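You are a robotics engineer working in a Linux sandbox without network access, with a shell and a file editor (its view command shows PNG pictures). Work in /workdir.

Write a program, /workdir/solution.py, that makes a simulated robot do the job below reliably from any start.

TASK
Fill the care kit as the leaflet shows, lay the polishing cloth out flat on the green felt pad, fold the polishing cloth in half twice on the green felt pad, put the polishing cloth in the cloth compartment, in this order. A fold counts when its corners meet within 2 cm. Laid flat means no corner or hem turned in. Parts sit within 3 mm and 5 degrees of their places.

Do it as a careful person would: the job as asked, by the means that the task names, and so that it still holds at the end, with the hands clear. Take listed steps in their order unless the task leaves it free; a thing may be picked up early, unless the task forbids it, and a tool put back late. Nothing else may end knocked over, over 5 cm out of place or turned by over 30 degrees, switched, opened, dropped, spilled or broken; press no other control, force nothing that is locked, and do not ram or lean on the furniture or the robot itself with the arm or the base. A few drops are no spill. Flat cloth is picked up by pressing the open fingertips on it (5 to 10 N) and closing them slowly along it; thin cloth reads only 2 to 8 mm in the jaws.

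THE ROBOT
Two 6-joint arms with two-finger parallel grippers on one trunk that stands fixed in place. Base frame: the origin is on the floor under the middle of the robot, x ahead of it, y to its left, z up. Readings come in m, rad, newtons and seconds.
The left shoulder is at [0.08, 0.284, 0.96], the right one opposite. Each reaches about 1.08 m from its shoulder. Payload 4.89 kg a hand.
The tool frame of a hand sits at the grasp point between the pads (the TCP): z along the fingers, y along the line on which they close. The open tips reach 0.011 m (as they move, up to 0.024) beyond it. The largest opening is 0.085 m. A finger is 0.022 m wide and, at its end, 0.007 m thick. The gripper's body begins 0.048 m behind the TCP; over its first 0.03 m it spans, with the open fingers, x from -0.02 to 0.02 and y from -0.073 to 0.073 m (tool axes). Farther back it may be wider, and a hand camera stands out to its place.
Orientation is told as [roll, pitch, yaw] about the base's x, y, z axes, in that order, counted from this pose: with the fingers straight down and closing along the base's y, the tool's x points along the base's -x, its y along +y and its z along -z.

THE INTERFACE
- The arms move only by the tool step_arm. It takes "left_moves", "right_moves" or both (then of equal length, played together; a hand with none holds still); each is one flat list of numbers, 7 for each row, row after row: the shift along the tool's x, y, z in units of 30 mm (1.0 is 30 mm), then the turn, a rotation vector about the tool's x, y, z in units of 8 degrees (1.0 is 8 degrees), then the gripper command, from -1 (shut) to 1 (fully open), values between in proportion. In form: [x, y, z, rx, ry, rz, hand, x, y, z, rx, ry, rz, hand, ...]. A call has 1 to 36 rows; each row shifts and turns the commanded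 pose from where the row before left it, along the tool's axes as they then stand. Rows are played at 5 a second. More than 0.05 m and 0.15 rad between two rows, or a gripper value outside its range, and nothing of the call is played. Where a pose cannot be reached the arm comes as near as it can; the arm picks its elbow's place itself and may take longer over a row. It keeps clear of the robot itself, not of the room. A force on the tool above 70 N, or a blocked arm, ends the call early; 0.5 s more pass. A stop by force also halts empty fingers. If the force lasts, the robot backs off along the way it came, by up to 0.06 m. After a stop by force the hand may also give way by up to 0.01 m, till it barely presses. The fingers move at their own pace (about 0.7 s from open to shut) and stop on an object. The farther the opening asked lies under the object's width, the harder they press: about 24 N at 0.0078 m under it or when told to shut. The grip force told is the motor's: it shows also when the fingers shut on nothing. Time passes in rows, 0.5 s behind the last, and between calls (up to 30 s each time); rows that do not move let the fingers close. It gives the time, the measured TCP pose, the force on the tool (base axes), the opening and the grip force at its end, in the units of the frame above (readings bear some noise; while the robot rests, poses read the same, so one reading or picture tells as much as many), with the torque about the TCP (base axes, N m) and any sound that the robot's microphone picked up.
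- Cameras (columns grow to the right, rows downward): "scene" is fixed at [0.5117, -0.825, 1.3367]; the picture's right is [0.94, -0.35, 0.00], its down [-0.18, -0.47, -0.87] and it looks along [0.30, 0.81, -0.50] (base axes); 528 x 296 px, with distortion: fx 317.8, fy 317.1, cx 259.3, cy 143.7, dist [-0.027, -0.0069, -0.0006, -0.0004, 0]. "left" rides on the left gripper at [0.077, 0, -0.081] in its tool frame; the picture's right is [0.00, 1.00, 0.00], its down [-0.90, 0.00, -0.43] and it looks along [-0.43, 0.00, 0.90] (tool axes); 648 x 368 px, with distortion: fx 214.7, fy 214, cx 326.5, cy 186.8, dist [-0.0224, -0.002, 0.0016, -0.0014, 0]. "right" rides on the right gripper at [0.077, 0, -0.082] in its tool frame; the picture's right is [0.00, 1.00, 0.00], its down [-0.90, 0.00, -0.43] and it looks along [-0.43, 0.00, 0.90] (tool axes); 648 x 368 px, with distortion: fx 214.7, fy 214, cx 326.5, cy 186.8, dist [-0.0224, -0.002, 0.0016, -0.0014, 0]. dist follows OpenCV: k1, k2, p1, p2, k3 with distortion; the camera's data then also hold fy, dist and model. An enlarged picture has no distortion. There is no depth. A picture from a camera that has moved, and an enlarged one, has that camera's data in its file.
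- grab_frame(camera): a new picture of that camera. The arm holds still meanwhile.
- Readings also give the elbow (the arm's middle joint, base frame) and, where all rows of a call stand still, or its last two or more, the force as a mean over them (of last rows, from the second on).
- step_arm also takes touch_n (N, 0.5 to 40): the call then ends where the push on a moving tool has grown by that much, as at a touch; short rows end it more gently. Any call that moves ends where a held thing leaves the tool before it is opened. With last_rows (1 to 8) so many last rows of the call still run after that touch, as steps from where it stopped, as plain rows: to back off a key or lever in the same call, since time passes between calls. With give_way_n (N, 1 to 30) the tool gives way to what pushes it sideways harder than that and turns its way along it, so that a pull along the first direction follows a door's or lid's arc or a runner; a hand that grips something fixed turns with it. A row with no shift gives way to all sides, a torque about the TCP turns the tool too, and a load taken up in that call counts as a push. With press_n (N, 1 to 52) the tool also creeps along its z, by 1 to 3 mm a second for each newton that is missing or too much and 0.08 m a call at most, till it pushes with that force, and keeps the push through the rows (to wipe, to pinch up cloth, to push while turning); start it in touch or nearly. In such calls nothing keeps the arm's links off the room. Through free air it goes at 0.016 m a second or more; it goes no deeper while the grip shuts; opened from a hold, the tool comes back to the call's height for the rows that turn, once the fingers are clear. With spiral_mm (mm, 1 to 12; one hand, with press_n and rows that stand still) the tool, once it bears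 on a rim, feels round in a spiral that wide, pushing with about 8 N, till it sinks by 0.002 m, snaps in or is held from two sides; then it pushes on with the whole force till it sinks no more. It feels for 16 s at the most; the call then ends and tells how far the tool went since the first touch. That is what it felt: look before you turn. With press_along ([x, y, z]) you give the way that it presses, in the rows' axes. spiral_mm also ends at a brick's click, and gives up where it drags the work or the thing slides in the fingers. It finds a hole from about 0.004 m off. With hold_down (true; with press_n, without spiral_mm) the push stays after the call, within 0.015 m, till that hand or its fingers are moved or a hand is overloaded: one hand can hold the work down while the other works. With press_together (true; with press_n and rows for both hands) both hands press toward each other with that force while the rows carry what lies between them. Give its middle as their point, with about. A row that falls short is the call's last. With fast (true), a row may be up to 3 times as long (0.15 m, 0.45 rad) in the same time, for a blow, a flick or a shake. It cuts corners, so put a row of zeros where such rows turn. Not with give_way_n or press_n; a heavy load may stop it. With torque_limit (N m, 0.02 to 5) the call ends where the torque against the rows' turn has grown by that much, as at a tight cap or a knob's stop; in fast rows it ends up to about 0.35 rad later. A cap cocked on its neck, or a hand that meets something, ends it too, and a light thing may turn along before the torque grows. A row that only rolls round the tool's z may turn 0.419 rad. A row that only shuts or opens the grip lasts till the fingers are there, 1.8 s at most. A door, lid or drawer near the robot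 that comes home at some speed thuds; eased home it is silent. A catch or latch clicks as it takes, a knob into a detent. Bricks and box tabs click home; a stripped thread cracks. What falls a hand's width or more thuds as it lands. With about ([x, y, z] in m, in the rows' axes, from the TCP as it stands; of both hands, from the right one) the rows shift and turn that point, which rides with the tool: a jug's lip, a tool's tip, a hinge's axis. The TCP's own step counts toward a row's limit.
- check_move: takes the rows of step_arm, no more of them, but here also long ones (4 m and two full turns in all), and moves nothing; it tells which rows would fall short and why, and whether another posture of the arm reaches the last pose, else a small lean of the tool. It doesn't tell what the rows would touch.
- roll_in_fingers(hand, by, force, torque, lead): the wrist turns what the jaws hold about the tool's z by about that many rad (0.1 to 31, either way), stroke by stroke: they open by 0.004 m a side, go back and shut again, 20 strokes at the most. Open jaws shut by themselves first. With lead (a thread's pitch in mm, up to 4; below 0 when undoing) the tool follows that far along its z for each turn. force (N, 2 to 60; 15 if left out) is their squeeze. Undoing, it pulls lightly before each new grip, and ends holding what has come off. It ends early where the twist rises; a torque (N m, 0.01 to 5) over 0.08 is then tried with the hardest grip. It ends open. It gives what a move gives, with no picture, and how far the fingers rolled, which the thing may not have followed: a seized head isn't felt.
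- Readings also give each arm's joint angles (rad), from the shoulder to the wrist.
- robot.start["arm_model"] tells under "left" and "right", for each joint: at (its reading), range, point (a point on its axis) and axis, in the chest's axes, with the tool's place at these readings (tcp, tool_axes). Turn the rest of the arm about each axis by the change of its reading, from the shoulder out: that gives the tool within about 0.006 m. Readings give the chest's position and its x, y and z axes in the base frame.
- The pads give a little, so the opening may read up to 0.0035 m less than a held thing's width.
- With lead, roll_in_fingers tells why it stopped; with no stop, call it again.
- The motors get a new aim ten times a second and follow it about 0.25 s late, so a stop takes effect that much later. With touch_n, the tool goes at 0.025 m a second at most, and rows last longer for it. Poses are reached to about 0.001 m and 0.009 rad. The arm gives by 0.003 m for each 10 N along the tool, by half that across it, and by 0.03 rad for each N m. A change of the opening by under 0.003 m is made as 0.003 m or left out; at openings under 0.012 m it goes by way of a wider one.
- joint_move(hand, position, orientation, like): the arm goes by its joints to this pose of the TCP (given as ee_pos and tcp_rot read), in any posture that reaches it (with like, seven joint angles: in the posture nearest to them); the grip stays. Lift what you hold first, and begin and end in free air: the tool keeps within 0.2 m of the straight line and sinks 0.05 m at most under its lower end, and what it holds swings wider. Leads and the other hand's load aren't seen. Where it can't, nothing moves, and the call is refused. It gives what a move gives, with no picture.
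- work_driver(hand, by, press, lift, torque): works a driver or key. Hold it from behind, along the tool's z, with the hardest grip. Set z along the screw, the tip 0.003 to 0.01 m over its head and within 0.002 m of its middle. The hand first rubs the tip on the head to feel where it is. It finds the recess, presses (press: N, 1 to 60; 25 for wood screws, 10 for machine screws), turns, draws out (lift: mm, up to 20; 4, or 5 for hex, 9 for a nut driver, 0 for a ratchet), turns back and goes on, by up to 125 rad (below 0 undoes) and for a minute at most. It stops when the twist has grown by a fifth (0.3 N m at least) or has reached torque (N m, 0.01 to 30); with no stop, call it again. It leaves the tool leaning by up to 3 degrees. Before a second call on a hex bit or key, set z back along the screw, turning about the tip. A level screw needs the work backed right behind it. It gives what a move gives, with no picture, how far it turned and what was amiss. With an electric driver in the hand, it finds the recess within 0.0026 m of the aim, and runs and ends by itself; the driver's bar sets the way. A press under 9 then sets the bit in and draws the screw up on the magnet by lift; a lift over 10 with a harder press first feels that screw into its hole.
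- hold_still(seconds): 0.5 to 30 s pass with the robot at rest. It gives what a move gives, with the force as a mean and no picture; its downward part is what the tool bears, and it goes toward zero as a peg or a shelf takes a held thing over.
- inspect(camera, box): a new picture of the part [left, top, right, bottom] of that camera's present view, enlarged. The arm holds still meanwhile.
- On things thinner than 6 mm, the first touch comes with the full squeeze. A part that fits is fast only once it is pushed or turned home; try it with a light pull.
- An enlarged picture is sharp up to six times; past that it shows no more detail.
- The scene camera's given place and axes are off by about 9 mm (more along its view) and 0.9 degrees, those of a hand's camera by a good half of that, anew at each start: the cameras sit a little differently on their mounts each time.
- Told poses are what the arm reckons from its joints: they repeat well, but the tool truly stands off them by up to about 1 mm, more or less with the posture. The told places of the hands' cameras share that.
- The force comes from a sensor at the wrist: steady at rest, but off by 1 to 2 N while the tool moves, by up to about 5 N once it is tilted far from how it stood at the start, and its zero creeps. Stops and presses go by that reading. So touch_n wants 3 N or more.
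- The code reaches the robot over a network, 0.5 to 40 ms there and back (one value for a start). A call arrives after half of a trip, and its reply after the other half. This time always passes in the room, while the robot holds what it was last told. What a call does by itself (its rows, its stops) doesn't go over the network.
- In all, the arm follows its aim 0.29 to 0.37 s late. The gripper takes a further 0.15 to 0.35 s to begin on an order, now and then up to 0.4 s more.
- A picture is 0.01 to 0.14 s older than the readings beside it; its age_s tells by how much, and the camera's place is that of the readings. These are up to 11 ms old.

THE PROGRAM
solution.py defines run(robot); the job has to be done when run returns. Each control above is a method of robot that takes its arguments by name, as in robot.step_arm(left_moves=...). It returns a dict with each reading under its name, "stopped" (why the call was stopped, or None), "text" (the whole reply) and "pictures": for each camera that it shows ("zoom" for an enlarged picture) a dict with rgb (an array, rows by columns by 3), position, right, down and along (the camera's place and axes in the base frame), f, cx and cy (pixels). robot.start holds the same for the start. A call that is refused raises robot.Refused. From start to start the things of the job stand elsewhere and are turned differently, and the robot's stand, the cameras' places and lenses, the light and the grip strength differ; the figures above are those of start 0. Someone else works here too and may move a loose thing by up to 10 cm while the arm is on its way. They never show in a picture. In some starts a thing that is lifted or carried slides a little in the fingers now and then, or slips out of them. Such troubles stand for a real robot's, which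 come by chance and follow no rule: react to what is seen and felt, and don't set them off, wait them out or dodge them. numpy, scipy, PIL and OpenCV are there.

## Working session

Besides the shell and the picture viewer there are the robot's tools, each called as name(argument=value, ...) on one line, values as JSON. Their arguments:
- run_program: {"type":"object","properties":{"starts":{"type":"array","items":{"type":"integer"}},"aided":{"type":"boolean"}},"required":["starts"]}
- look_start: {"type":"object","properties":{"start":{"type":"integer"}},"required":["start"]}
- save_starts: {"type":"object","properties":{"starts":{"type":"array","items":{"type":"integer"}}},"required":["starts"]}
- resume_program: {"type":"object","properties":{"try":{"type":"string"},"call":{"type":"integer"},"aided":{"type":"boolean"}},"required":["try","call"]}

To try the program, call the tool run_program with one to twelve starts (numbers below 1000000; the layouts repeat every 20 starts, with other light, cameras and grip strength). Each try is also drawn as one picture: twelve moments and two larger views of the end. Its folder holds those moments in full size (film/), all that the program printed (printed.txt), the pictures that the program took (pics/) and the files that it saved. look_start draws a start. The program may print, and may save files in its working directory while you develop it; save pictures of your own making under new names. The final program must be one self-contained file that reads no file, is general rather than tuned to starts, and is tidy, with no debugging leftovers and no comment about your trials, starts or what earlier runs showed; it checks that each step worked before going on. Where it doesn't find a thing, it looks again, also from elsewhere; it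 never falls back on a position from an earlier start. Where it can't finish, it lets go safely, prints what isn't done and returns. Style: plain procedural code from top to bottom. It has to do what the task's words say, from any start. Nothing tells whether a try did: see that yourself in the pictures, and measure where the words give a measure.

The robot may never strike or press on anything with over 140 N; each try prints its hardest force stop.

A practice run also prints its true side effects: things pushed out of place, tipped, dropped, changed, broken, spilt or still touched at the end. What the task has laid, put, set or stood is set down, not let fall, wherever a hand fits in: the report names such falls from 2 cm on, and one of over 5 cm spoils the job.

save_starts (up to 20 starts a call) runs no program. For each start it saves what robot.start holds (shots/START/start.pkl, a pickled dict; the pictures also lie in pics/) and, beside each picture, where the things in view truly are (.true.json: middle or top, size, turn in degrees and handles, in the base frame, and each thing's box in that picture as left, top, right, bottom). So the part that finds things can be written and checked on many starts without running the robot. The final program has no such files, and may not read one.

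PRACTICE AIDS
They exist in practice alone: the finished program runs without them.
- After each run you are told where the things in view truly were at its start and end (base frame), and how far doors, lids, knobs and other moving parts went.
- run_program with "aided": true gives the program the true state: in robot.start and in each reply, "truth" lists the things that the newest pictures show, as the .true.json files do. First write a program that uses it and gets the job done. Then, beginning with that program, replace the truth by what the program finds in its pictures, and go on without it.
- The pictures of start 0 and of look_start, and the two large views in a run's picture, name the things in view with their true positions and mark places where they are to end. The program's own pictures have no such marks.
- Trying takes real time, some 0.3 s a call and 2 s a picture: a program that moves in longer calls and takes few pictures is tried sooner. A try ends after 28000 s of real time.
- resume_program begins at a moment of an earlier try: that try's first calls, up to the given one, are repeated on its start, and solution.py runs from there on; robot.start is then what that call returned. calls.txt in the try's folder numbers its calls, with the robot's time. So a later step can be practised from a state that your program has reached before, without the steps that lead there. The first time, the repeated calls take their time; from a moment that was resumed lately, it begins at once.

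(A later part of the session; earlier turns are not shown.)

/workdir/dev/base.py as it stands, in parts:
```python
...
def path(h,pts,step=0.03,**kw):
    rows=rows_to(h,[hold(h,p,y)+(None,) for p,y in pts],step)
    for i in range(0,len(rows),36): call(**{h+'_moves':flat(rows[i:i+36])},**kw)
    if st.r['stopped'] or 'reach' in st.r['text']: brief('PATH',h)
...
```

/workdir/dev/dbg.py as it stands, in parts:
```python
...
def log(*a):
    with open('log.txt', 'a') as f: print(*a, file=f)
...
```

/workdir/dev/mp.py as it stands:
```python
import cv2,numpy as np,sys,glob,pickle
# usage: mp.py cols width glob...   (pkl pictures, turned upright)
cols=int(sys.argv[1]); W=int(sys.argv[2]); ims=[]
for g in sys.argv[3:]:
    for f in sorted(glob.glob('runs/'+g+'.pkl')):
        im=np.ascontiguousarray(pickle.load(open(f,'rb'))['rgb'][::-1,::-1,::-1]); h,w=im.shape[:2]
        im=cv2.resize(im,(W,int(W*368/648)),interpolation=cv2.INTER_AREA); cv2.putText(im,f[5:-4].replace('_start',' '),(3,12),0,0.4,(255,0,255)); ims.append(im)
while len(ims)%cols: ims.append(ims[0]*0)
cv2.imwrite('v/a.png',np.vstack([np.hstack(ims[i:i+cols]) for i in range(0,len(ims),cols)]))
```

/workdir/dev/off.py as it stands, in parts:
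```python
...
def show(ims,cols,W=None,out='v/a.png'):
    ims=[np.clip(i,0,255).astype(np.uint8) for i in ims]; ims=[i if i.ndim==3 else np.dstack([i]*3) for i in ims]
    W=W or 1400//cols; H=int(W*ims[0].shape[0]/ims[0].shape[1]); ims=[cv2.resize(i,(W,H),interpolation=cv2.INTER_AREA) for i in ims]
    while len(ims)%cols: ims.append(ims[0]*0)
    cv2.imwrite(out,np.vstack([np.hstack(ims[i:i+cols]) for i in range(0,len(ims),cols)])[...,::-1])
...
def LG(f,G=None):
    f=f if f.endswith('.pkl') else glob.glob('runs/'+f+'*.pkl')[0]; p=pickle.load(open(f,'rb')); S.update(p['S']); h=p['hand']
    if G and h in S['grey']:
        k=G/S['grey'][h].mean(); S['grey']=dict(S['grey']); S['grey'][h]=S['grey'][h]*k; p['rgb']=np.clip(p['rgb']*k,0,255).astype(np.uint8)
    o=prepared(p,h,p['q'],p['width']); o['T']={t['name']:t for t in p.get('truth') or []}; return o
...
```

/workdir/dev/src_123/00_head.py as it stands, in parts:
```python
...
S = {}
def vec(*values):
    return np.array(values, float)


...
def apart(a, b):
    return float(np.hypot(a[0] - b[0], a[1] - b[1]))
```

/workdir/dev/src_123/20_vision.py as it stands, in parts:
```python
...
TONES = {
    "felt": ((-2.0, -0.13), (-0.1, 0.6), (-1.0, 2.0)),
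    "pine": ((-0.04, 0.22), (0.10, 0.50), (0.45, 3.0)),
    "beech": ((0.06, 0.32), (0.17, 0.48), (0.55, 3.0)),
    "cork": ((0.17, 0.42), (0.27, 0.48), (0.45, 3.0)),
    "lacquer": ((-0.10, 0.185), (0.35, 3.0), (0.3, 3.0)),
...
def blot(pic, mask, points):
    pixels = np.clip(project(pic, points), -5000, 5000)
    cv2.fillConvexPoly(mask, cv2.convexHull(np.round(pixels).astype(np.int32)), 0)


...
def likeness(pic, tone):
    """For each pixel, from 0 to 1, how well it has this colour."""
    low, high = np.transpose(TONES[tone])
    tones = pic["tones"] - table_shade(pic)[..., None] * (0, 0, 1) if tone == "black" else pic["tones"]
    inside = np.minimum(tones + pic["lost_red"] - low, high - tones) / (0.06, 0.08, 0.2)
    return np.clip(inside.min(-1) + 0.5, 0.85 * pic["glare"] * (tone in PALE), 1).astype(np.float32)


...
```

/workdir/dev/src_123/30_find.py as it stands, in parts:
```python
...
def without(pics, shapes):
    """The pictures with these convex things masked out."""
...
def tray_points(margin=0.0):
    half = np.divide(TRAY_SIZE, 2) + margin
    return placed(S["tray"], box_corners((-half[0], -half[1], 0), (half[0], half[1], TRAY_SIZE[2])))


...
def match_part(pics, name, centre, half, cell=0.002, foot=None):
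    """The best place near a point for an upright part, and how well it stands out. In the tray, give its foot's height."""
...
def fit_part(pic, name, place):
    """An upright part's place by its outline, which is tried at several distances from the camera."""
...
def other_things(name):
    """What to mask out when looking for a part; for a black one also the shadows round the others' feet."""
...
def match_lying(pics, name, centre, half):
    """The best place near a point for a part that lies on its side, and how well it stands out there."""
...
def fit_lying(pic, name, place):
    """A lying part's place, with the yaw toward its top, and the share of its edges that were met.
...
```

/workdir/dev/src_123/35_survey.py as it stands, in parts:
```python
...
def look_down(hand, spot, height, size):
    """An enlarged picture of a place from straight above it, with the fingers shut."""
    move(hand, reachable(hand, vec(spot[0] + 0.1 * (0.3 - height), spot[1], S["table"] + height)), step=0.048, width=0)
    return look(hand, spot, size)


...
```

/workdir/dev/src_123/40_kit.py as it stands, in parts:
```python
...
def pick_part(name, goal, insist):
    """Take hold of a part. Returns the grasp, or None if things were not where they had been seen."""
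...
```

View /workdir/v/a.png

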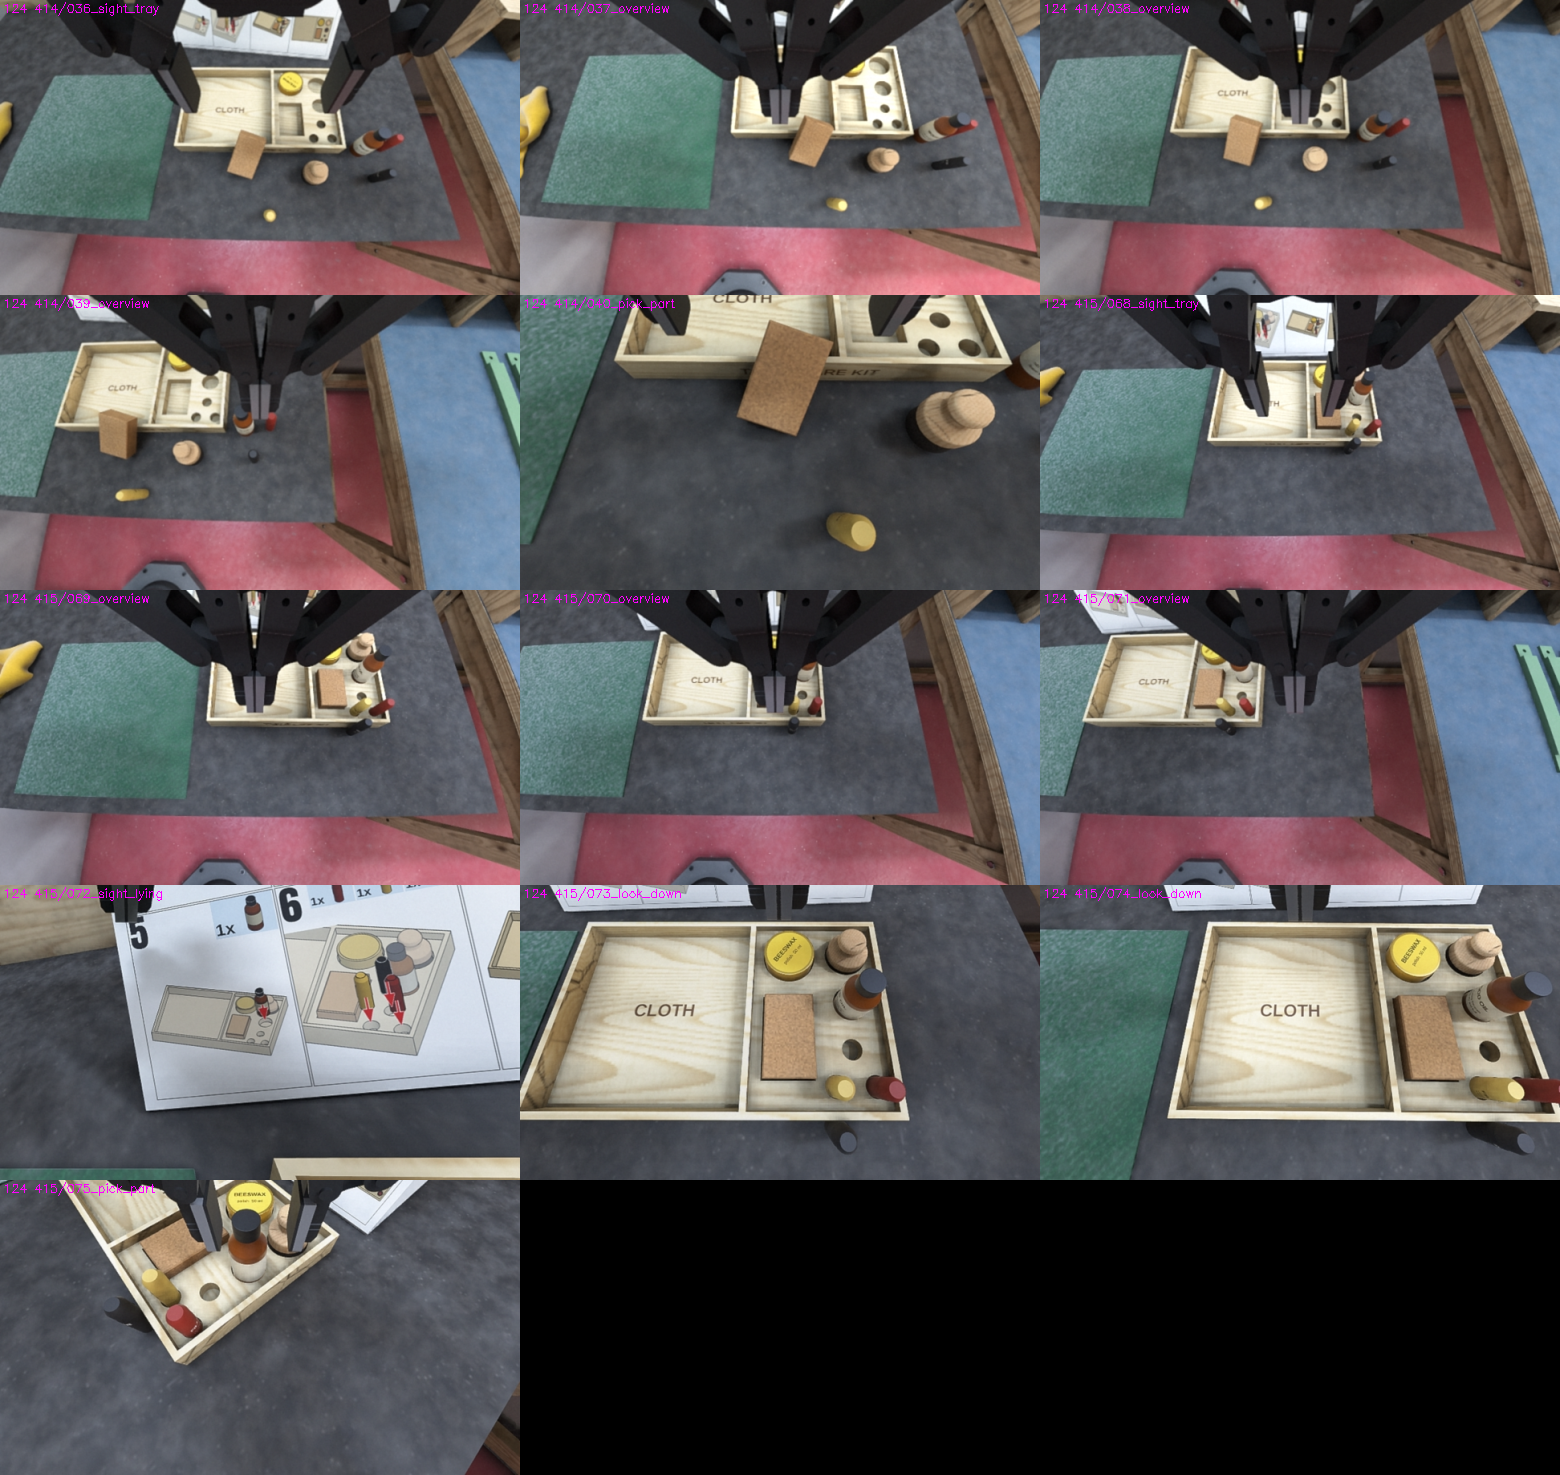

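```bash
cd /workdir; cat > dev/sl.py <<'E'
import glob,re,sys
for f in sorted(glob.glob('runs/*/log.txt')):
    if int(f[5:8])<int(sys.argv[1]): continue
    L=open(f).read().split('\n'); name=None; n=0
    if not any('pack_part' in l for l in L): continue
    out=[]
    for i,l in enumerate(L):
        m=re.match(r'   fit (.*?) \[',l)
        if m: name=m.group(1); pos=l[l.find('['):l.find(']')+1]
        if 'left the tool' in l and ('carry_part' in l or 'pack_part' in l or 'seat' in l or 'lower_onto' in l or 'stand_up' in l):
            q=re.search(r'q=\[(.*?)\]',l).group(1).split(',')[:3]
            nxt=[x[:110] for x in L[i+1:] if x.startswith(('   fit '+name,'   ! lying','   ! on tray','   ! stand'))][:2]
            out.append(f"    {name} from {pos} at {q} {l.split()[2]}\n         -> {nxt}")
    if out: print(f[5:-8], 'kit ok' if any('= kit' in l for l in L) else '???'); print('\n'.join(out))
E
python3 dev/sl.py 90 | cut -c1-260 | head -150; ls runs | grep -c start
```

```text
095_start120 kit ok
    oil bottle from [0.758, -0.3056, 0.7397, 0.0] at ['0.7588', ' -0.3056', ' 0.8398'] carry_part/<genexpr>
         -> ['   fit oil bottle [0.7573, -0.3043, 0.7397, 0.0] 0.9 err [1.3, 0.7] [0.756, -0.305, 0.786]']
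095_start121 ???
    black wax stick from [0.6737, -0.0931, 0.7396, 0.0] at ['0.7767', ' -0.2027', ' 0.8686'] carry_part/<genexpr>
         -> []
095_start128 kit ok
    black wax stick from [0.84, -0.4194, 0.7394, 0.0] at ['0.8402', ' -0.42', ' 0.8642'] carry_part/<genexpr>
         -> ['   fit black wax stick [0.8428, -0.4203, 0.7394, 0.0] 0.63 err [0.8, -0.3] [0.842, -0.42, 0.771]']
095_start130 ???
    wax tin from [0.6465, -0.0949, 0.7393, 0.0] at ['0.7634', ' -0.1987', ' 0.8077'] carry_part/<genexpr>
         -> ['   fit wax tin [0.7308, -0.1344, 0.7393, 0.0] 0.42 err [1.8, -5.4] [0.729, -0.129, 0.768]', '   fit wax tin [0.7306, -0.1357, 0.7393, 0.0] 0.55 err [1.6, -6.7] [0.729, -0.129, 0.768]']
095_start134 kit ok
    red wax stick from [0.774, -0.5312, 0.7392, 0.0] at ['0.7734', ' -0.5322', ' 0.8305'] carry_part/<genexpr>
         -> ['   fit red wax stick [0.774, -0.5313, 0.7392, 0.0] 1.0 err [2.0, 0.7] [0.772, -0.532, 0.771]']
103_start130 kit ok
    oil bottle from [0.6762, -0.2584, 0.7393, 0.0] at ['0.6766', ' -0.2584', ' 0.8447'] carry_part/<genexpr>
         -> ['   ! lying oil bottle [0.645, -0.257, 0.739, 3.139] 0.17 [0.672, -0.258, 0.786]', '   fit oil bottle [0.6736, -0.2582, 0.7393, 0.0] 0.85 err [1.6, -0.2] [0.672, -0.258, 0.786]']
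103_start139 ???
    cork block from [0.7266, -0.101, 0.739, -0.3943] at ['0.8992', ' -0.2861', ' 0.8319'] carry_part/<genexpr>
         -> []
103_start307 kit ok
    oil bottle from [0.779, -0.4349, 0.7392, 0.0] at ['0.7784', ' -0.4348', ' 0.8383'] carry_part/<genexpr>
         -> ['   ! lying oil bottle [0.768, -0.434, 0.739, 0.394] 0.17 [0.778, -0.431, 0.786]', '   fit oil bottle [0.7779, -0.4297, 0.7392, 0.0] 0.88 err [-0.1, 1.3] [0.778, -0.431, 0.786]']
117_start344 kit ok
    oil bottle from [0.6146, -0.2643, 0.7391, 0.0] at ['0.7351', ' -0.3306', ' 0.84'] carry_part/<genexpr>
         -> ['   ! lying oil bottle [0.604, -0.306, 0.739, 3.338] 0.71 [0.604, -0.307, 0.757]', '   ! stand_up oil bottle True']
117_start351 kit ok
    wax tin from [0.6742, -0.2441, 0.7394, 0.0] at ['0.9181', ' -0.2378', ' 0.8074'] carry_part/<genexpr>
         -> ['   ! on tray wax tin [0.861, -0.229, 0.761, 0.0] [0.862, -0.23, 0.778]', '   fit wax tin [0.8636, -0.2261, 0.7614, 0.0] 0.55 err [1.6, 3.9] [0.862, -0.23, 0.778]']
122_start354 kit ok
    wax tin from [0.7015, -0.293, 0.7393, 0.0] at ['0.7012', ' -0.2934', ' 0.8069'] carry_part/<genexpr>
         -> ['   ! lying wax tin [0.694, -0.286, 0.739, 2.476] 0.31 [0.703, -0.293, 0.756]', '   ! lying wax tin [0.695, -0.284, 0.739, 2.349] 0.29 [0.703, -0.293, 0.756]']
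124_start404 kit ok
    wax tin from [0.6804, -0.3839, 0.7397, 0.0] at ['0.6948', ' -0.3814', ' 0.8071'] carry_part/<genexpr>
         -> ['   ! lying wax tin [0.682, -0.38, 0.74, 1.129] 0.62 [0.682, -0.38, 0.756]', '   ! stand_up wax tin True']
    yellow wax stick from [0.7142, -0.5051, 0.7397, 0.0] at ['0.7132', ' -0.5054', ' 0.8584'] carry_part/<genexpr>
         -> ['   ! lying yellow wax stick [0.717, -0.482, 0.74, 4.618] 0.28 [0.714, -0.506, 0.771]', '   fit yellow wax stick [0.7143, -0.5051, 0.7397, 0.0] 1.0 err [0.3, 0.9] [0.714, -0.506, 0.771]']
124_start406 kit ok
    cork block from [0.671, -0.1628, 0.7395, 0.3189] at ['0.8318', ' -0.2879', ' 0.863'] carry_part/<genexpr>
         -> ['   ! on tray cork block [0.822, -0.281, 0.762, 0.209] [0.821, -0.282, 0.777]', '   fit cork block [0.8216, -0.282, 0.7615, 0.1817] 0.58 err [0.6, 0.0] [0.821, -0.282, 0.777]']
124_start413 kit ok
    oil bottle from [0.6206, -0.3428, 0.7393, 0.0] at ['0.6277', ' -0.3455', ' 0.8391'] carry_part/<genexpr>
         -> ['   ! lying oil bottle [0.669, -0.387, 0.739, 5.61] 0.68 [0.668, -0.387, 0.757]', '   ! stand_up oil bottle True']
124_start414 ???
    cork block from [0.6612, -0.1252, 0.7395, -0.3865] at ['0.6609', ' -0.1246', ' 0.805'] carry_part/<genexpr>
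         -> ['   fit cork block [0.6614, -0.1319, 0.7395, -0.5697] 0.88 err [0.4, 0.1] [0.661, -0.132, 0.755]', '   fit cork block [0.733, -0.2544, 0.7395, -1.8525] 0.34 err [-10.0, -8.4] [0.743, -0.246, 0.779]']
    cork block from [0.6614, -0.1319, 0.7395, -0.5697] at ['0.8201', ' -0.3231', ' 0.806'] carry_part/<genexpr>
         -> ['   fit cork block [0.733, -0.2544, 0.7395, -1.8525] 0.34 err [-10.0, -8.4] [0.743, -0.246, 0.779]', '   fit cork block [0.7323, -0.2553, 0.7395, -1.8776] 0.36 err [-10.7, -9.3] [0.743, -0.246, 0.779]']
124_start415 ???
    wax tin from [0.6335, -0.2614, 0.7396, 0.0] at ['0.6339', ' -0.2615', ' 0.835'] carry_part/<genexpr>
         -> ['   ! lying wax tin [0.627, -0.258, 0.74, 2.532] 0.25 [0.637, -0.265, 0.756]', '   ! lying wax tin [0.641, -0.277, 0.74, 5.011] 0.27 [0.637, -0.265, 0.756]']
    black wax stick from [0.7179, -0.3643, 0.7396, 0.0] at ['0.8081', ' -0.3965', ' 0.8685'] carry_part/<genexpr>
         -> ['   ! lying black wax stick [1.002, -0.12, 0.74, 4.624] 0.0 [0.751, -0.379, 0.771]', '   ! on tray black wax stick [0.846, -0.434, 0.774, 0.0] [0.751, -0.379, 0.771]']
284
```

```bash
cd /workdir; grep -n "left the tool" -A52 runs/124_start404/log.txt | grep -v "overview r\|sight_tray r" | cut -c1-170 | head -70; python3 dev/mp.py 3 460 '124_start404/0*sight_lying'
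```

```text
60:#47 t=68.4 carry_part/<genexpr> r q=[0.6948, -0.3814, 0.8071, -0.695, -0.0017, -0.0051] F=[-0.9, 0.3, -0.7] w=0.0 stopped in row 1 (right hand): the held thing left th
61-#48 t=70.3 pack_part/set_grip r q=[0.6947, -0.3813, 0.8072, -0.695, -0.0017, -0.0051] F=[-0.8, 0.4, -0.4] w=0.0616  
62-#49 t=71.3 find_and_pack/rise r q=[0.695, -0.3811, 0.8579, -0.695, 0.0012, -0.0049] F=[-0.5, 0.7, -0.6] w=0.0616  
71-   spot {'cork block': 0, 'wax tin': 1, 'wax brush': 2, 'oil bottle': 1, 'red wax stick': 2, 'yellow wax stick': 4, 'black wax stick': 7}
72-#58 t=84.1 search_for/sight_lying r q=[0.7624, -0.3701, 0.8801, -0.0, -0.004, 0.002] F=[-0.2, 1.1, -0.2] w=0.0  
73-#59 PIC 024_sight_lying right
74-   ! lying wax tin [0.682, -0.38, 0.74, 1.129] 0.62 [0.682, -0.38, 0.756]
75-#60 t=87.3 search_for/stand_up r q=[0.6811, -0.3811, 0.8144, 1.1258, 0.0466, 0.0885] F=[-1.0, 0.7, -0.1] w=0.0716  
76-#61 t=90.4 search_for/stand_up r q=[0.6838, -0.3753, 0.7559, 1.1257, 0.0475, 0.0881] F=[-0.8, 0.2, 0.1] w=0.0716  
77-#62 t=92.5 stand_up/set_grip r q=[0.6838, -0.3754, 0.7561, 1.1317, 0.0484, 0.0889] F=[-0.6, 1.1, -0.2] w=0.0556  
78-#63 t=99.2 search_for/stand_up r q=[0.6661, 0.0041, 0.7974, -0.0031, 1.6663, 0.0077] F=[-0.5, 3.8, -0.7] w=0.0556  
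79-#64 t=100.1 stand_up/lower_onto r q=[0.6661, 0.0039, 0.7969, -0.0006, 1.6725, -0.008] F=[-0.6, 3.5, -0.5] w=0.0556  
80-#65 t=102.6 stand_up/lower_onto r q=[0.666, 0.0039, 0.7761, 0.001, 1.6735, -0.0047] F=[-0.3, 4.3, 0.7] w=0.0556 stopped in row 10 (right hand): the force on the tool c
81-#66 t=104.1 stand_up/set_grip r q=[0.666, 0.0039, 0.7761, -0.001, 1.6735, -0.008] F=[-0.6, 3.9, -0.2] w=0.0725  
82-#67 t=108.2 search_for/stand_up r q=[0.6158, 0.0042, 0.8803, 0.002, -0.007, -0.0] F=[-0.8, 0.5, -0.1] w=0.0725  
83-   ! stand_up wax tin True
84-   plan {'turn': 0.0, 'along': 0.0, 'width': 0.056, 'lean': 0.0, 'end': 0.698, 'start': 0.698, 'open': 0.076, 'room': 0.003}
85-#68 t=110.3 pack_part/pick_part r q=[0.6537, 0.0043, 0.8575, 0.702, 0.0, 0.0] F=[-1.0, 1.2, 0.0] w=0.0764  
86-#69 PIC 025_pick_part right
87-   fit wax tin [0.6694, 0.0103, 0.7427, 0.0] 0.65 err [1.4, 2.3] [0.668, 0.008, 0.771]
88-   plan {'turn': 0.0, 'along': 0.0, 'width': 0.056, 'lean': 0.0, 'end': 0.698, 'start': 0.698, 'open': 0.076, 'room': 0.003}
89-#70 t=111.8 pack_part/pick_part r q=[0.6695, 0.0102, 0.8577, 0.7, 0.0, 0.0] F=[-0.3, 0.2, 0.0] w=0.0764  
90-#71 PIC 026_pick_part right
91-   fit wax tin [0.6675, 0.0097, 0.7427, 0.0] 0.6 err [-0.5, 1.7] [0.668, 0.008, 0.771]
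92-#72 t=113.2 pack_part/pick_part r q=[0.6676, 0.0099, 0.7808, 0.691, 0.0, 0.0] F=[-0.5, 0.6, -0.2] w=0.0764  
93-#73 t=114.9 pack_part/pick_part r q=[0.6681, 0.0099, 0.7572, 0.7, 0.0, 0.0] F=[-0.7, 0.1, 0.3] w=0.0764  
94-#74 t=117.2 pick_part/set_grip r q=[0.6681, 0.0099, 0.7573, 0.7, 0.0, 0.0] F=[-0.6, 0.1, 0.5] w=0.0604  
95-#75 t=118.7 pick_part/set_grip r q=[0.6681, 0.0099, 0.7573, 0.7, 0.0, 0.0] F=[-0.8, 0.3, 0.3] w=0.076  
96-#76 t=120.0 find_and_pack/rise r q=[0.6677, 0.0096, 0.8576, 0.7, 0.0036, 0.0004] F=[-0.2, 0.1, -0.6] w=0.076  
105-   spot {'cork block': 3, 'wax tin': 14, 'wax brush': 1, 'oil bottle': 2, 'red wax stick': 1, 'yellow wax stick': 2, 'black wax stick': 2}
106-#85 t=135.5 search_for/sight_lying r q=[0.7394, 0.0206, 0.8792, 0.002, -0.005, -0.002] F=[0.0, 0.4, -0.2] w=0.0  
107-#86 PIC 031_sight_lying right
108-   ! lying wax tin [0.675, 0.005, 0.743, -0.01] 0.37 [0.668, 0.008, 0.771]
109-#87 t=137.3 search_for/sight_lying r q=[0.7488, -0.0061, 0.8798, 0.002, 0.007, 0.004] F=[-0.7, 0.8, -0.6] w=0.0  
110-#88 PIC 032_sight_lying right
111-   ! lying wax tin [0.667, 0.009, 0.743, 3.135] 0.68 [0.668, 0.008, 0.771]
112-#89 t=144.8 search_for/stand_up r q=[0.6415, 0.0096, 0.8126, 3.139, 0.492, -0.0049] F=[-0.3, 0.5, -0.8] w=0.072  
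--
210:#164 t=281.1 carry_part/<genexpr> r q=[0.7132, -0.5054, 0.8584, -0.002, 0.005, -0.007] F=[-0.5, 1.1, -0.5] w=0.0 stopped in row 5 (right hand): the held thing left th
211-#165 t=282.8 pack_part/set_grip r q=[0.7133, -0.5054, 0.8584, -0.002, 0.006, -0.006] F=[-0.3, 1.1, -0.8] w=0.0228  
214-   ! sight_tray [0.8619, -0.2699, 0.7397, -0.0056]
221-   spot {'yellow wax stick': 2, 'black wax stick': 2}
222-#174 t=293.3 search_for/sight_lying r q=[0.7955, -0.5219, 0.8802, 0.003, 0.002, 0.0] F=[0.1, 0.4, -0.2] w=0.0  
223-#175 PIC 048_sight_lying right
224-   ! lying yellow wax stick [0.717, -0.482, 0.74, 4.618] 0.28 [0.714, -0.506, 0.771]
225-   plan {'turn': 0.0, 'along': 0.0, 'width': 0.018, 'lean': 0.0, 'end': 0.0, 'start': 0.0, 'open': 0.038, 'room': 0.004}
226-#176 t=296.2 pack_part/pick_part r q=[0.7113, -0.5053, 0.8573, 0.002, 0.005, 0.0] F=[-0.4, 0.4, -0.2] w=0.0379  
227-#177 PIC 049_pick_part right
228-   fit yellow wax stick [0.7143, -0.5051, 0.7397, 0.0] 1.0 err [0.3, 0.9] [0.714, -0.506, 0.771]
229-#178 t=297.5 pack_part/pick_part r q=[0.7147, -0.5055, 0.8135, -0.005, -0.003, 0.002] F=[-0.2, 0.5, 0.0] w=0.0379  
230-#179 t=300.0 pack_part/pick_part r q=[0.7145, -0.5055, 0.7739, 0.0, -0.002, -0.005] F=[0.1, 0.6, -0.1] w=0.0379  
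231-#180 t=301.7 pick_part/set_grip r q=[0.7145, -0.5056, 0.7739, 0.0, -0.002, -0.005] F=[0.1, 0.7, -0.2] w=0.0175  
232-#181 t=303.7 carry_part/<genexpr> r q=[0.7146, -0.5056, 0.8679, 0.0, -0.002, -0.005] F=[-0.5, 0.2, -1.1] w=0.0175  
233-#182 t=305.4 carry_part/<genexpr> r q=[0.7847, -0.3822, 0.8674, -0.0, -0.002, 0.0] F=[-0.1, 0.6, -0.5] w=0.0175  
234-#183 PIC 050_pack_part right
235-   tray True [0.8619, -0.2694, 0.7397, -0.0025] [('yellow wax stick', [0.785, -0.382, 0.865], -9.0), ('care kit tray', [0.862, -0.27, 0.757], -90.0)]
236-   held yellow wax stick [0.3, 0.2, 0.4] -9.0
237-#184 t=306.4 seat_part/lower_onto r q=[0.7856, -0.3829, 0.8675, -0.009, 0.0, 0.002] F=[0.1, 0.6, -0.8] w=0.0175  
238-#185 t=313.5 seat_part/lower_onto r q=[0.7863, -0.3826, 0.7799, -0.0, 0.0, 0.002] F=[-0.2, 0.3, 0.1] w=0.0175 stopped in row 31 (right hand): the force on the tool ch
239-#186 t=314.8 pack_part/set_grip r q=[0.7863, -0.3826, 0.7799, -0.0, 0.0, 0.002] F=[-0.2, 0.4, -0.1] w=0.0232  
240-#187 t=315.9 find_and_pack/rise r q=[0.7865, -0.3826, 0.8576, 0.0, 0.0, 0.002] F=[-0.3, 0.5, -0.8] w=0.0236  
241-   plan {'turn': 0.0, 'along': 0.0, 'width': 0.018, 'lean': 0.0, 'end': 0.0, 'start': 0.0, 'open': 0.038, 'room': 0.013}
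242-#188 t=317.9 pack_part/pick_part r q=[0.8948, -0.4997, 0.8583, -0.0, -0.001, 0.003] F=[0.2, 0.4, -0.9] w=0.0384  
243-#189 PIC 051_pick_part right
244-   fit black wax stick [0.8978, -0.5, 0.7397, 0.0] 0.85 err [-0.2, 1.0] [0.898, -0.501, 0.771]
245-#190 t=319.2 pack_part/pick_part r q=[0.898, -0.4997, 0.8135, -0.0, 0.005, -0.002] F=[-0.1, 0.7, -0.7] w=0.0384  
246-#191 t=321.5 pack_part/pick_part r q=[0.8983, -0.5002, 0.7734, -0.0, -0.003, 0.002] F=[-0.4, 0.2, -0.3] w=0.0384  
247-#192 t=323.2 pick_part/set_grip r q=[0.8983, -0.5002, 0.7734, -0.0, -0.003, 0.002] F=[-0.4, 0.4, -0.1] w=0.018  
248-#193 t=325.3 carry_part/<genexpr> r q=[0.8974, -0.4999, 0.8611, -0.0, -0.003, 0.002] F=[-0.6, 0.4, -1.1] w=0.018  
249-#194 t=327.0 carry_part/<genexpr> r q=[0.8193, -0.4015, 0.8612, -0.005, 0.0, 0.0] F=[-0.2, 0.0, -1.2] w=0.018  
```

View /workdir/v/a.png

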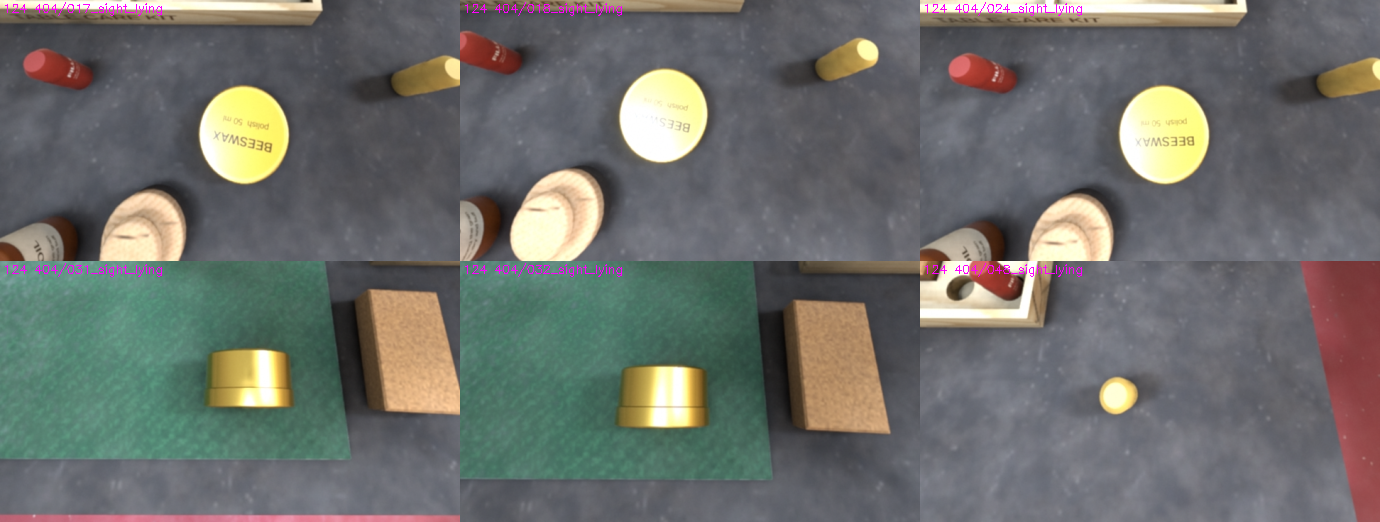

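```bash
cd /workdir; cat > dev/ly.py <<'E'
exec(open('dev/off.py').read())
import re
from multiprocessing import Pool
def job(a):
    f,name=a
    try:
        p=LG(f); S.setdefault('end',-0.6); S.setdefault('loose',{})
        t=p['T'].get(name)
        pic=without([p],other_things(name))[0]
        c=vec(*(p['eye'][:2]),S['table'])
        place,met=fit_lying(pic,name,match_lying([pic],name,c,0.08)[1])
        sc,up=match_part([pic],name,place,0.05)
        um=fit_part(pic,name,up)[1] if up is not None else -1
        return f"{f[5:-17]:20s} {name:17s} lying {met:.2f} upright {um:.2f} score {sc:.2f} off {apart(place,p['eye']):.3f} truth {t and (t['centre'], round(apart(t['centre'],place),3))}"
    except Exception as e: return f'{f} {e!r}'
J=[]
for f in sorted(glob.glob('runs/*/log.txt')):
    L_=open(f).read().split('\n')
    for i,l in enumerate(L_):
        m=re.search(r'PIC (\d+_sight_lying)',l)
        if m:
            n=next((re.match(r'   ! lying (.*?) \[',x) for x in L_[i+1:i+3] if x.startswith('   ! lying')),None)
            g=f[:-7]+m.group(1)+'.pkl'
            if n and os.path.exists(g): J.append((g,n.group(1)))
with Pool(6) as P: print('\n'.join(P.map(job,J)))
E
nproc; time python3 dev/ly.py | cut -c1-170
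```

```text
2
103_start130/02      oil bottle        lying 0.18 upright 1.00 score 0.30 off 0.020 truth ([0.675, -0.259, 0.786], 0.009)
103_start130/02      oil bottle        lying 0.17 upright 1.00 score 0.32 off 0.031 truth ([0.672, -0.258, 0.786], 0.027)
103_start307/01      wax tin           lying 0.32 upright 1.00 score 0.85 off 0.023 truth ([0.67, -0.067, 0.756], 0.012)
103_start307/01      wax tin           lying 0.27 upright 1.00 score 0.21 off 0.018 truth ([0.67, -0.067, 0.756], 0.012)
103_start307/03      oil bottle        lying 0.18 upright 0.93 score 0.33 off 0.026 truth ([0.778, -0.431, 0.786], 0.01)
103_start311/01      wax tin           lying 0.48 upright 0.46 score 0.45 off 0.057 truth ([0.674, -0.245, 0.756], 0.177)
103_start311/01      wax tin           lying 0.40 upright 0.56 score 0.51 off 0.027 truth ([0.674, -0.245, 0.756], 0.189)
103_start311/01      wax tin           lying 1.00 upright 0.56 score 0.50 off 0.012 truth ([0.674, -0.245, 0.756], 0.171)
103_start311/02      wax tin           lying 0.23 upright 0.27 score 0.52 off 0.013 truth ([0.674, -0.245, 0.756], 0.188)
103_start311/02      wax tin           lying 0.48 upright 0.57 score 0.50 off 0.054 truth ([0.674, -0.245, 0.756], 0.177)
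103_start311/02      wax tin           lying 0.50 upright 0.56 score 0.51 off 0.024 truth ([0.674, -0.245, 0.756], 0.162)
103_start311/03      wax tin           lying 1.00 upright 0.54 score 0.50 off 0.010 truth ([0.674, -0.245, 0.756], 0.177)
103_start311/03      wax tin           lying 0.38 upright 0.59 score 0.51 off 0.018 truth ([0.674, -0.245, 0.756], 0.185)
103_start311/03      wax tin           lying 0.52 upright 0.53 score 0.54 off 0.052 truth ([0.674, -0.245, 0.756], 0.179)
103_start311/03      wax tin           lying 1.00 upright 0.54 score 0.51 off 0.011 truth ([0.674, -0.245, 0.756], 0.174)
103_start311/03      wax tin           lying 0.38 upright 0.62 score 0.50 off 0.020 truth ([0.674, -0.245, 0.756], 0.185)
103_start311/03      wax tin           lying 0.57 upright 0.68 score 0.56 off 0.061 truth ([0.674, -0.245, 0.756], 0.178)
103_start311/04      wax tin           lying 0.24 upright 0.27 score 0.52 off 0.004 truth ([0.674, -0.245, 0.756], 0.19)
103_start311/04      wax tin           lying 1.00 upright 0.54 score 0.50 off 0.009 truth ([0.674, -0.245, 0.756], 0.171)
103_start311/04      wax tin           lying 0.39 upright 0.52 score 0.51 off 0.010 truth ([0.674, -0.245, 0.756], 0.191)
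103_start311/05      wax tin           lying 0.23 upright 0.28 score 0.52 off 0.004 truth ([0.674, -0.245, 0.756], 0.19)
103_start311/05      wax tin           lying 0.40 upright 0.53 score 0.50 off 0.002 truth ([0.674, -0.245, 0.756], 0.185)
103_start311/05      wax tin           lying 0.57 upright 0.48 score 0.51 off 0.032 truth ([0.674, -0.245, 0.756], 0.169)
103_start314/02      red wax stick     lying 0.24 upright 1.00 score 0.87 off 0.010 truth ([0.773, -0.532, 0.771], 0.016)
104_start142/00      red wax stick     lying 0.90 upright 0.68 score 0.69 off 0.006 truth ([0.77, -0.396, 0.749], 0.0)
104_start142/01      red wax stick     lying 0.00 upright 1.00 score 0.85 off 0.088 truth ([0.704, 0.053, 0.774], 0.07)
104_start142/01      red wax stick     lying 0.48 upright 1.00 score 0.63 off 0.080 truth ([0.704, 0.053, 0.774], 0.019)
104_start142/01      red wax stick     lying 0.00 upright 0.34 score 0.04 off 0.039 truth ([0.704, 0.053, 0.774], 0.118)
104_start142/01      red wax stick     lying 0.00 upright 1.00 score 0.84 off 0.081 truth ([0.704, 0.053, 0.774], 0.064)
104_start142/02      red wax stick     lying 0.00 upright 0.54 score 0.05 off 0.013 truth ([0.704, 0.053, 0.774], 0.101)
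104_start142/02      red wax stick     lying 0.47 upright 1.00 score 0.62 off 0.070 truth ([0.704, 0.053, 0.774], 0.003)
104_start142/02      red wax stick     lying 0.45 upright 1.00 score 0.78 off 0.023 truth ([0.704, 0.053, 0.774], 0.013)
104_start142/02      red wax stick     lying 0.00 upright 0.21 score 0.00 off 0.014 truth ([0.704, 0.053, 0.774], 0.514)
104_start142/03      red wax stick     lying 0.19 upright 0.49 score 0.68 off 0.024 truth ([0.744, 0.054, 0.752], 0.029)
104_start142/03      red wax stick     lying 0.00 upright 0.55 score 0.06 off 0.074 truth ([0.744, 0.054, 0.752], 0.136)
104_start142/03      red wax stick     lying 0.00 upright 0.60 score 0.05 off 0.031 truth ([0.744, 0.054, 0.752], 0.141)
104_start142/04      red wax stick     lying 0.00 upright 0.00 score 0.05 off 0.080 truth ([0.744, 0.054, 0.752], 0.137)
104_start142/04      red wax stick     lying 0.00 upright 0.46 score 0.04 off 0.081 truth ([0.744, 0.054, 0.752], 0.067)
104_start142/04      red wax stick     lying 0.00 upright 0.43 score 0.04 off 0.034 truth ([0.744, 0.054, 0.752], 0.141)
105_start142/00      red wax stick     lying 0.90 upright 0.65 score 0.70 off 0.005 truth ([0.77, -0.396, 0.749], 0.001)
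105_start142/01      red wax stick     lying 0.00 upright 1.00 score 0.84 off 0.084 truth ([0.703, 0.053, 0.774], 0.064)
105_start142/01      red wax stick     lying 0.57 upright 1.00 score 0.69 off 0.071 truth ([0.703, 0.053, 0.774], 0.021)
105_start142/01      red wax stick     lying 0.00 upright 0.78 score 0.04 off 0.037 truth ([0.703, 0.053, 0.774], 0.118)
105_start142/01      red wax stick     lying 0.00 upright 1.00 score 0.73 off 0.085 truth ([0.703, 0.053, 0.774], 0.074)
105_start142/02      red wax stick     lying 0.61 upright 0.97 score 0.65 off 0.075 truth ([0.703, 0.053, 0.774], 0.022)
105_start142/02      red wax stick     lying 0.90 upright 0.71 score 0.72 off 0.007 truth ([0.685, 0.051, 0.752], 0.002)
105_start142/03      yellow wax stick  lying 0.95 upright 0.73 score 0.17 off 0.006 truth ([0.682, -0.465, 0.749], 0.001)
105_start142/04      yellow wax stick  lying 0.28 upright 1.00 score 0.80 off 0.045 truth ([0.703, 0.052, 0.774], 0.021)
105_start142/04      yellow wax stick  lying 0.68 upright 0.34 score 0.59 off 0.017 truth ([0.703, 0.052, 0.774], 0.077)
105_start142/05      black wax stick   lying 0.74 upright 0.71 score 0.09 off 0.005 truth ([0.68, -0.196, 0.749], 0.001)
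105_start142/05      black wax stick   lying 0.54 upright 0.43 score 0.36 off 0.081 truth ([0.705, 0.053, 0.774], 0.067)
105_start142/05      black wax stick   lying 0.39 upright 0.40 score 0.25 off 0.017 truth ([0.705, 0.053, 0.774], 0.063)
105_start142/05      black wax stick   lying 0.47 upright 0.43 score 0.60 off 0.039 truth ([0.705, 0.053, 0.774], 0.026)
105_start142/06      black wax stick   lying 0.38 upright 0.45 score 0.00 off 0.089 truth ([0.705, 0.053, 0.774], 0.076)
105_start142/06      black wax stick   lying 0.44 upright 0.48 score 0.22 off 0.015 truth ([0.705, 0.053, 0.774], 0.064)
105_start142/06      black wax stick   lying 0.38 upright 0.86 score 0.35 off 0.064 truth ([0.705, 0.053, 0.774], 0.059)
105_start142/07      oil bottle        lying 0.68 upright 0.49 score 0.46 off 0.007 truth ([0.657, -0.014, 0.757], 0.002)
105_start142/08      wax tin           lying 0.56 upright 0.45 score 0.34 off 0.026 truth ([0.759, 0.013, 0.77], 0.006)
105_start142/08      wax tin           lying 0.76 upright 0.39 score 0.31 off 0.005 truth ([0.759, 0.013, 0.77], 0.001)
108_start311/02      black wax stick   lying 0.78 upright 0.52 score 0.07 off 0.012 truth ([0.701, -0.272, 0.749], 0.001)
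108_start311/02      black wax stick   lying 0.52 upright 0.65 score 0.07 off 0.016 truth ([0.701, -0.272, 0.749], 0.001)
108_start311/03      black wax stick   lying 0.11 upright 0.00 score 0.00 off 0.077 truth ([0.701, -0.272, 0.749], 0.288)
108_start311/03      black wax stick   lying 0.71 upright 0.59 score 0.08 off 0.013 truth ([0.701, -0.272, 0.749], 0.001)
108_start311/03      black wax stick   lying 0.53 upright 0.41 score 0.07 off 0.016 truth ([0.701, -0.272, 0.749], 0.001)
108_start311/03      black wax stick   lying 0.11 upright 0.13 score 0.00 off 0.047 truth ([0.701, -0.272, 0.749], 0.243)
108_start311/04      black wax stick   lying 0.76 upright 0.50 score 0.08 off 0.012 truth ([0.701, -0.272, 0.749], 0.001)
108_start311/04      black wax stick   lying 0.48 upright 0.60 score 0.07 off 0.013 truth ([0.701, -0.272, 0.749], 0.001)
108_start311/04      black wax stick   lying 0.24 upright 0.16 score 0.00 off 0.075 truth ([0.701, -0.272, 0.749], 0.556)
108_start311/05      black wax stick   lying 0.00 upright 0.00 score 0.00 off 0.127 truth ([0.701, -0.272, 0.749], 0.171)
108_start311/05      black wax stick   lying 0.00 upright 0.65 score 0.01 off 0.060 truth ([0.701, -0.272, 0.749], 0.326)
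108_start311/05      black wax stick   lying 0.67 upright 0.50 score 0.07 off 0.013 truth ([0.701, -0.272, 0.749], 0.001)
108_start311/06      black wax stick   lying 0.70 upright 0.55 score 0.09 off 0.012 truth ([0.701, -0.272, 0.749], 0.001)
108_start311/06      black wax stick   lying 0.53 upright 0.64 score 0.07 off 0.015 truth ([0.701, -0.272, 0.749], 0.001)
108_start311/06      black wax stick   lying 0.00 upright 0.19 score 0.00 off 0.073 truth ([0.701, -0.272, 0.749], 0.272)
108_start311/07      black wax stick   lying 0.68 upright 0.48 score 0.09 off 0.012 truth ([0.701, -0.272, 0.749], 0.001)
108_start311/07      black wax stick   lying 0.52 upright 0.67 score 0.07 off 0.013 truth ([0.701, -0.272, 0.749], 0.002)
108_start311/07      black wax stick   lying 0.12 upright 0.16 score 0.00 off 0.047 truth ([0.701, -0.272, 0.749], 0.242)
108_start322/01      wax tin           lying 0.33 upright 0.91 score 0.27 off 0.004 truth ([0.731, -0.082, 0.756], 0.01)
108_start322/01      wax tin           lying 0.40 upright 1.00 score 0.74 off 0.038 truth ([0.731, -0.082, 0.756], 0.007)
108_start322/02      wax tin           lying 0.28 upright 0.95 score 0.20 off 0.005 truth ([0.731, -0.082, 0.756], 0.01)
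108_start322/02      wax tin           lying 0.27 upright 0.98 score 0.65 off 0.009 truth ([0.731, -0.082, 0.756], 0.013)
108_start322/02      wax tin           lying 0.00 upright 0.00 score 0.00 off 0.082 truth ([0.731, -0.082, 0.756], 0.45)
108_start322/03      wax tin           lying 0.32 upright 0.95 score 0.15 off 0.003 truth ([0.731, -0.082, 0.756], 0.01)
108_start322/03      wax tin           lying 0.46 upright 1.00 score 0.74 off 0.036 truth ([0.731, -0.082, 0.756], 0.008)
108_start322/03      wax tin           lying 0.00 upright 0.00 score 0.00 off 0.048 truth ([0.731, -0.082, 0.756], 0.399)
108_start326/01      wax tin           lying 0.00 upright 1.00 score 0.80 off 0.020 truth ([0.644, -0.108, 0.756], 0.023)
108_start326/01      wax tin           lying 0.49 upright 1.00 score 0.29 off 0.021 truth ([0.644, -0.108, 0.756], 0.002)
108_start337/01      wax tin           lying 0.39 upright 1.00 score 0.86 off 0.021 truth ([0.65, -0.113, 0.756], 0.011)
108_start337/01      wax tin           lying 0.36 upright 1.00 score 0.80 off 0.027 truth ([0.65, -0.113, 0.756], 0.01)
117_start344/02      oil bottle        lying 0.72 upright 0.33 score 0.35 off 0.022 truth ([0.604, -0.307, 0.757], 0.001)
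117_start348/02      wax brush         lying 0.31 upright 1.00 score 0.91 off 0.013 truth ([0.884, -0.484, 0.77], 0.011)
117_start349/01      wax tin           lying 0.00 upright 1.00 score 0.63 off 0.014 truth ([0.637, -0.248, 0.756], 0.026)
117_start349/01      wax tin           lying 0.27 upright 0.53 score 0.15 off 0.023 truth ([0.637, -0.248, 0.756], 0.013)
122_start354/01      wax tin           lying 0.31 upright 1.00 score 0.87 off 0.018 truth ([0.703, -0.293, 0.756], 0.012)
122_start354/01      wax tin           lying 0.31 upright 1.00 score 0.73 off 0.018 truth ([0.703, -0.293, 0.756], 0.012)
124_start404/01      wax tin           lying 0.60 upright 1.00 score 0.90 off 0.004 truth ([0.68, -0.384, 0.756], 0.006)
124_start404/01      wax tin           lying 0.39 upright 1.00 score 0.82 off 0.031 truth ([0.68, -0.384, 0.756], 0.011)
124_start404/02      wax tin           lying 0.59 upright 1.00 score 0.89 off 0.008 truth ([0.682, -0.38, 0.756], 0.001)
124_start404/03      wax tin           lying 0.37 upright 0.42 score 0.46 off 0.020 truth ([0.668, 0.008, 0.771], 0.008)
124_start404/03      wax tin           lying 0.68 upright 0.40 score 0.46 off 0.018 truth ([0.668, 0.008, 0.771], 0.001)
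124_start404/04      yellow wax stick  lying 0.27 upright 1.00 score 0.36 off 0.042 truth ([0.714, -0.506, 0.771], 0.024)
124_start413/02      oil bottle        lying 0.68 upright 0.46 score 0.39 off 0.012 truth ([0.668, -0.387, 0.757], 0.001)
124_start415/01      wax tin           lying 0.25 upright 1.00 score 0.80 off 0.015 truth ([0.637, -0.265, 0.756], 0.012)
124_start415/01      wax tin           lying 0.31 upright 1.00 score 0.79 off 0.026 truth ([0.637, -0.265, 0.756], 0.011)
124_start415/03      black wax stick   lying 0.00 upright 0.44 score 0.00 off 0.086 truth ([0.751, -0.379, 0.771], 0.364)
124_start415/04      black wax stick   lying 0.16 upright 0.39 score 0.42 off 0.065 truth ([0.751, -0.379, 0.771], 0.41)
124_start415/05      black wax stick   lying 0.57 upright 0.51 score 0.01 off 0.066 truth ([0.751, -0.379, 0.771], 0.286)
124_start415/05      black wax stick   lying 0.70 upright 0.48 score 0.01 off 0.068 truth ([0.751, -0.379, 0.771], 0.323)
124_start415/05      black wax stick   lying 0.65 upright 0.50 score 0.01 off 0.065 truth ([0.751, -0.379, 0.771], 0.32)
124_start415/05      black wax stick   lying 0.72 upright 0.52 score 0.04 off 0.059 truth ([0.751, -0.379, 0.771], 0.31)
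124_start415/05      black wax stick   lying 0.31 upright 0.16 score 0.00 off 0.082 truth ([0.751, -0.379, 0.771], 0.491)
124_start415/06      black wax stick   lying 0.38 upright 0.29 score 0.04 off 0.100 truth ([0.751, -0.379, 0.771], 0.347)
124_start415/07      black wax stick   lying 0.37 upright 0.23 score 0.04 off 0.101 truth ([0.751, -0.379, 0.771], 0.347)
real	0m19.484s
user	0m36.381s
sys	0m1.250s
```

```bash
cd /workdir; cp -r src dev/src_124; cat > dev/fg.py <<'E'
exec(open('dev/off.py').read())
TONES["shaded pine"]=((-0.04,0.16),(0.10,0.52),(-0.1,3.0))
def foreign(pic):
    inner, outer = np.ones_like(pic["free"]), np.ones_like(pic["free"])
    blot(pic, inner, tray_points(-0.003)); blot(pic, outer, tray_points(0.003))
    ground = np.maximum(np.minimum(likeness(pic, "table"), 1 - likeness(pic, "black")), likeness(pic, "felt"))
    return 1 - np.maximum(inner * ground, (1 - outer) * likeness(pic, "shaded pine"))
ims=[]
for d in sorted(glob.glob('runs/124_start*')):
    fs=sorted(glob.glob(d+'/*look_down.pkl')); 
    fs=fs or sorted(glob.glob(d+'/*pick_part.pkl'))[-1:]
    p=LG(fs[0]); r=lambda i: np.ascontiguousarray(i[::-1,::-1])
    ims+=[r(p['rgb']),r(foreign(p)*p['free']*255)]
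show(ims,4,390)
E
python3 dev/fg.py
```

```text
(no output)
```

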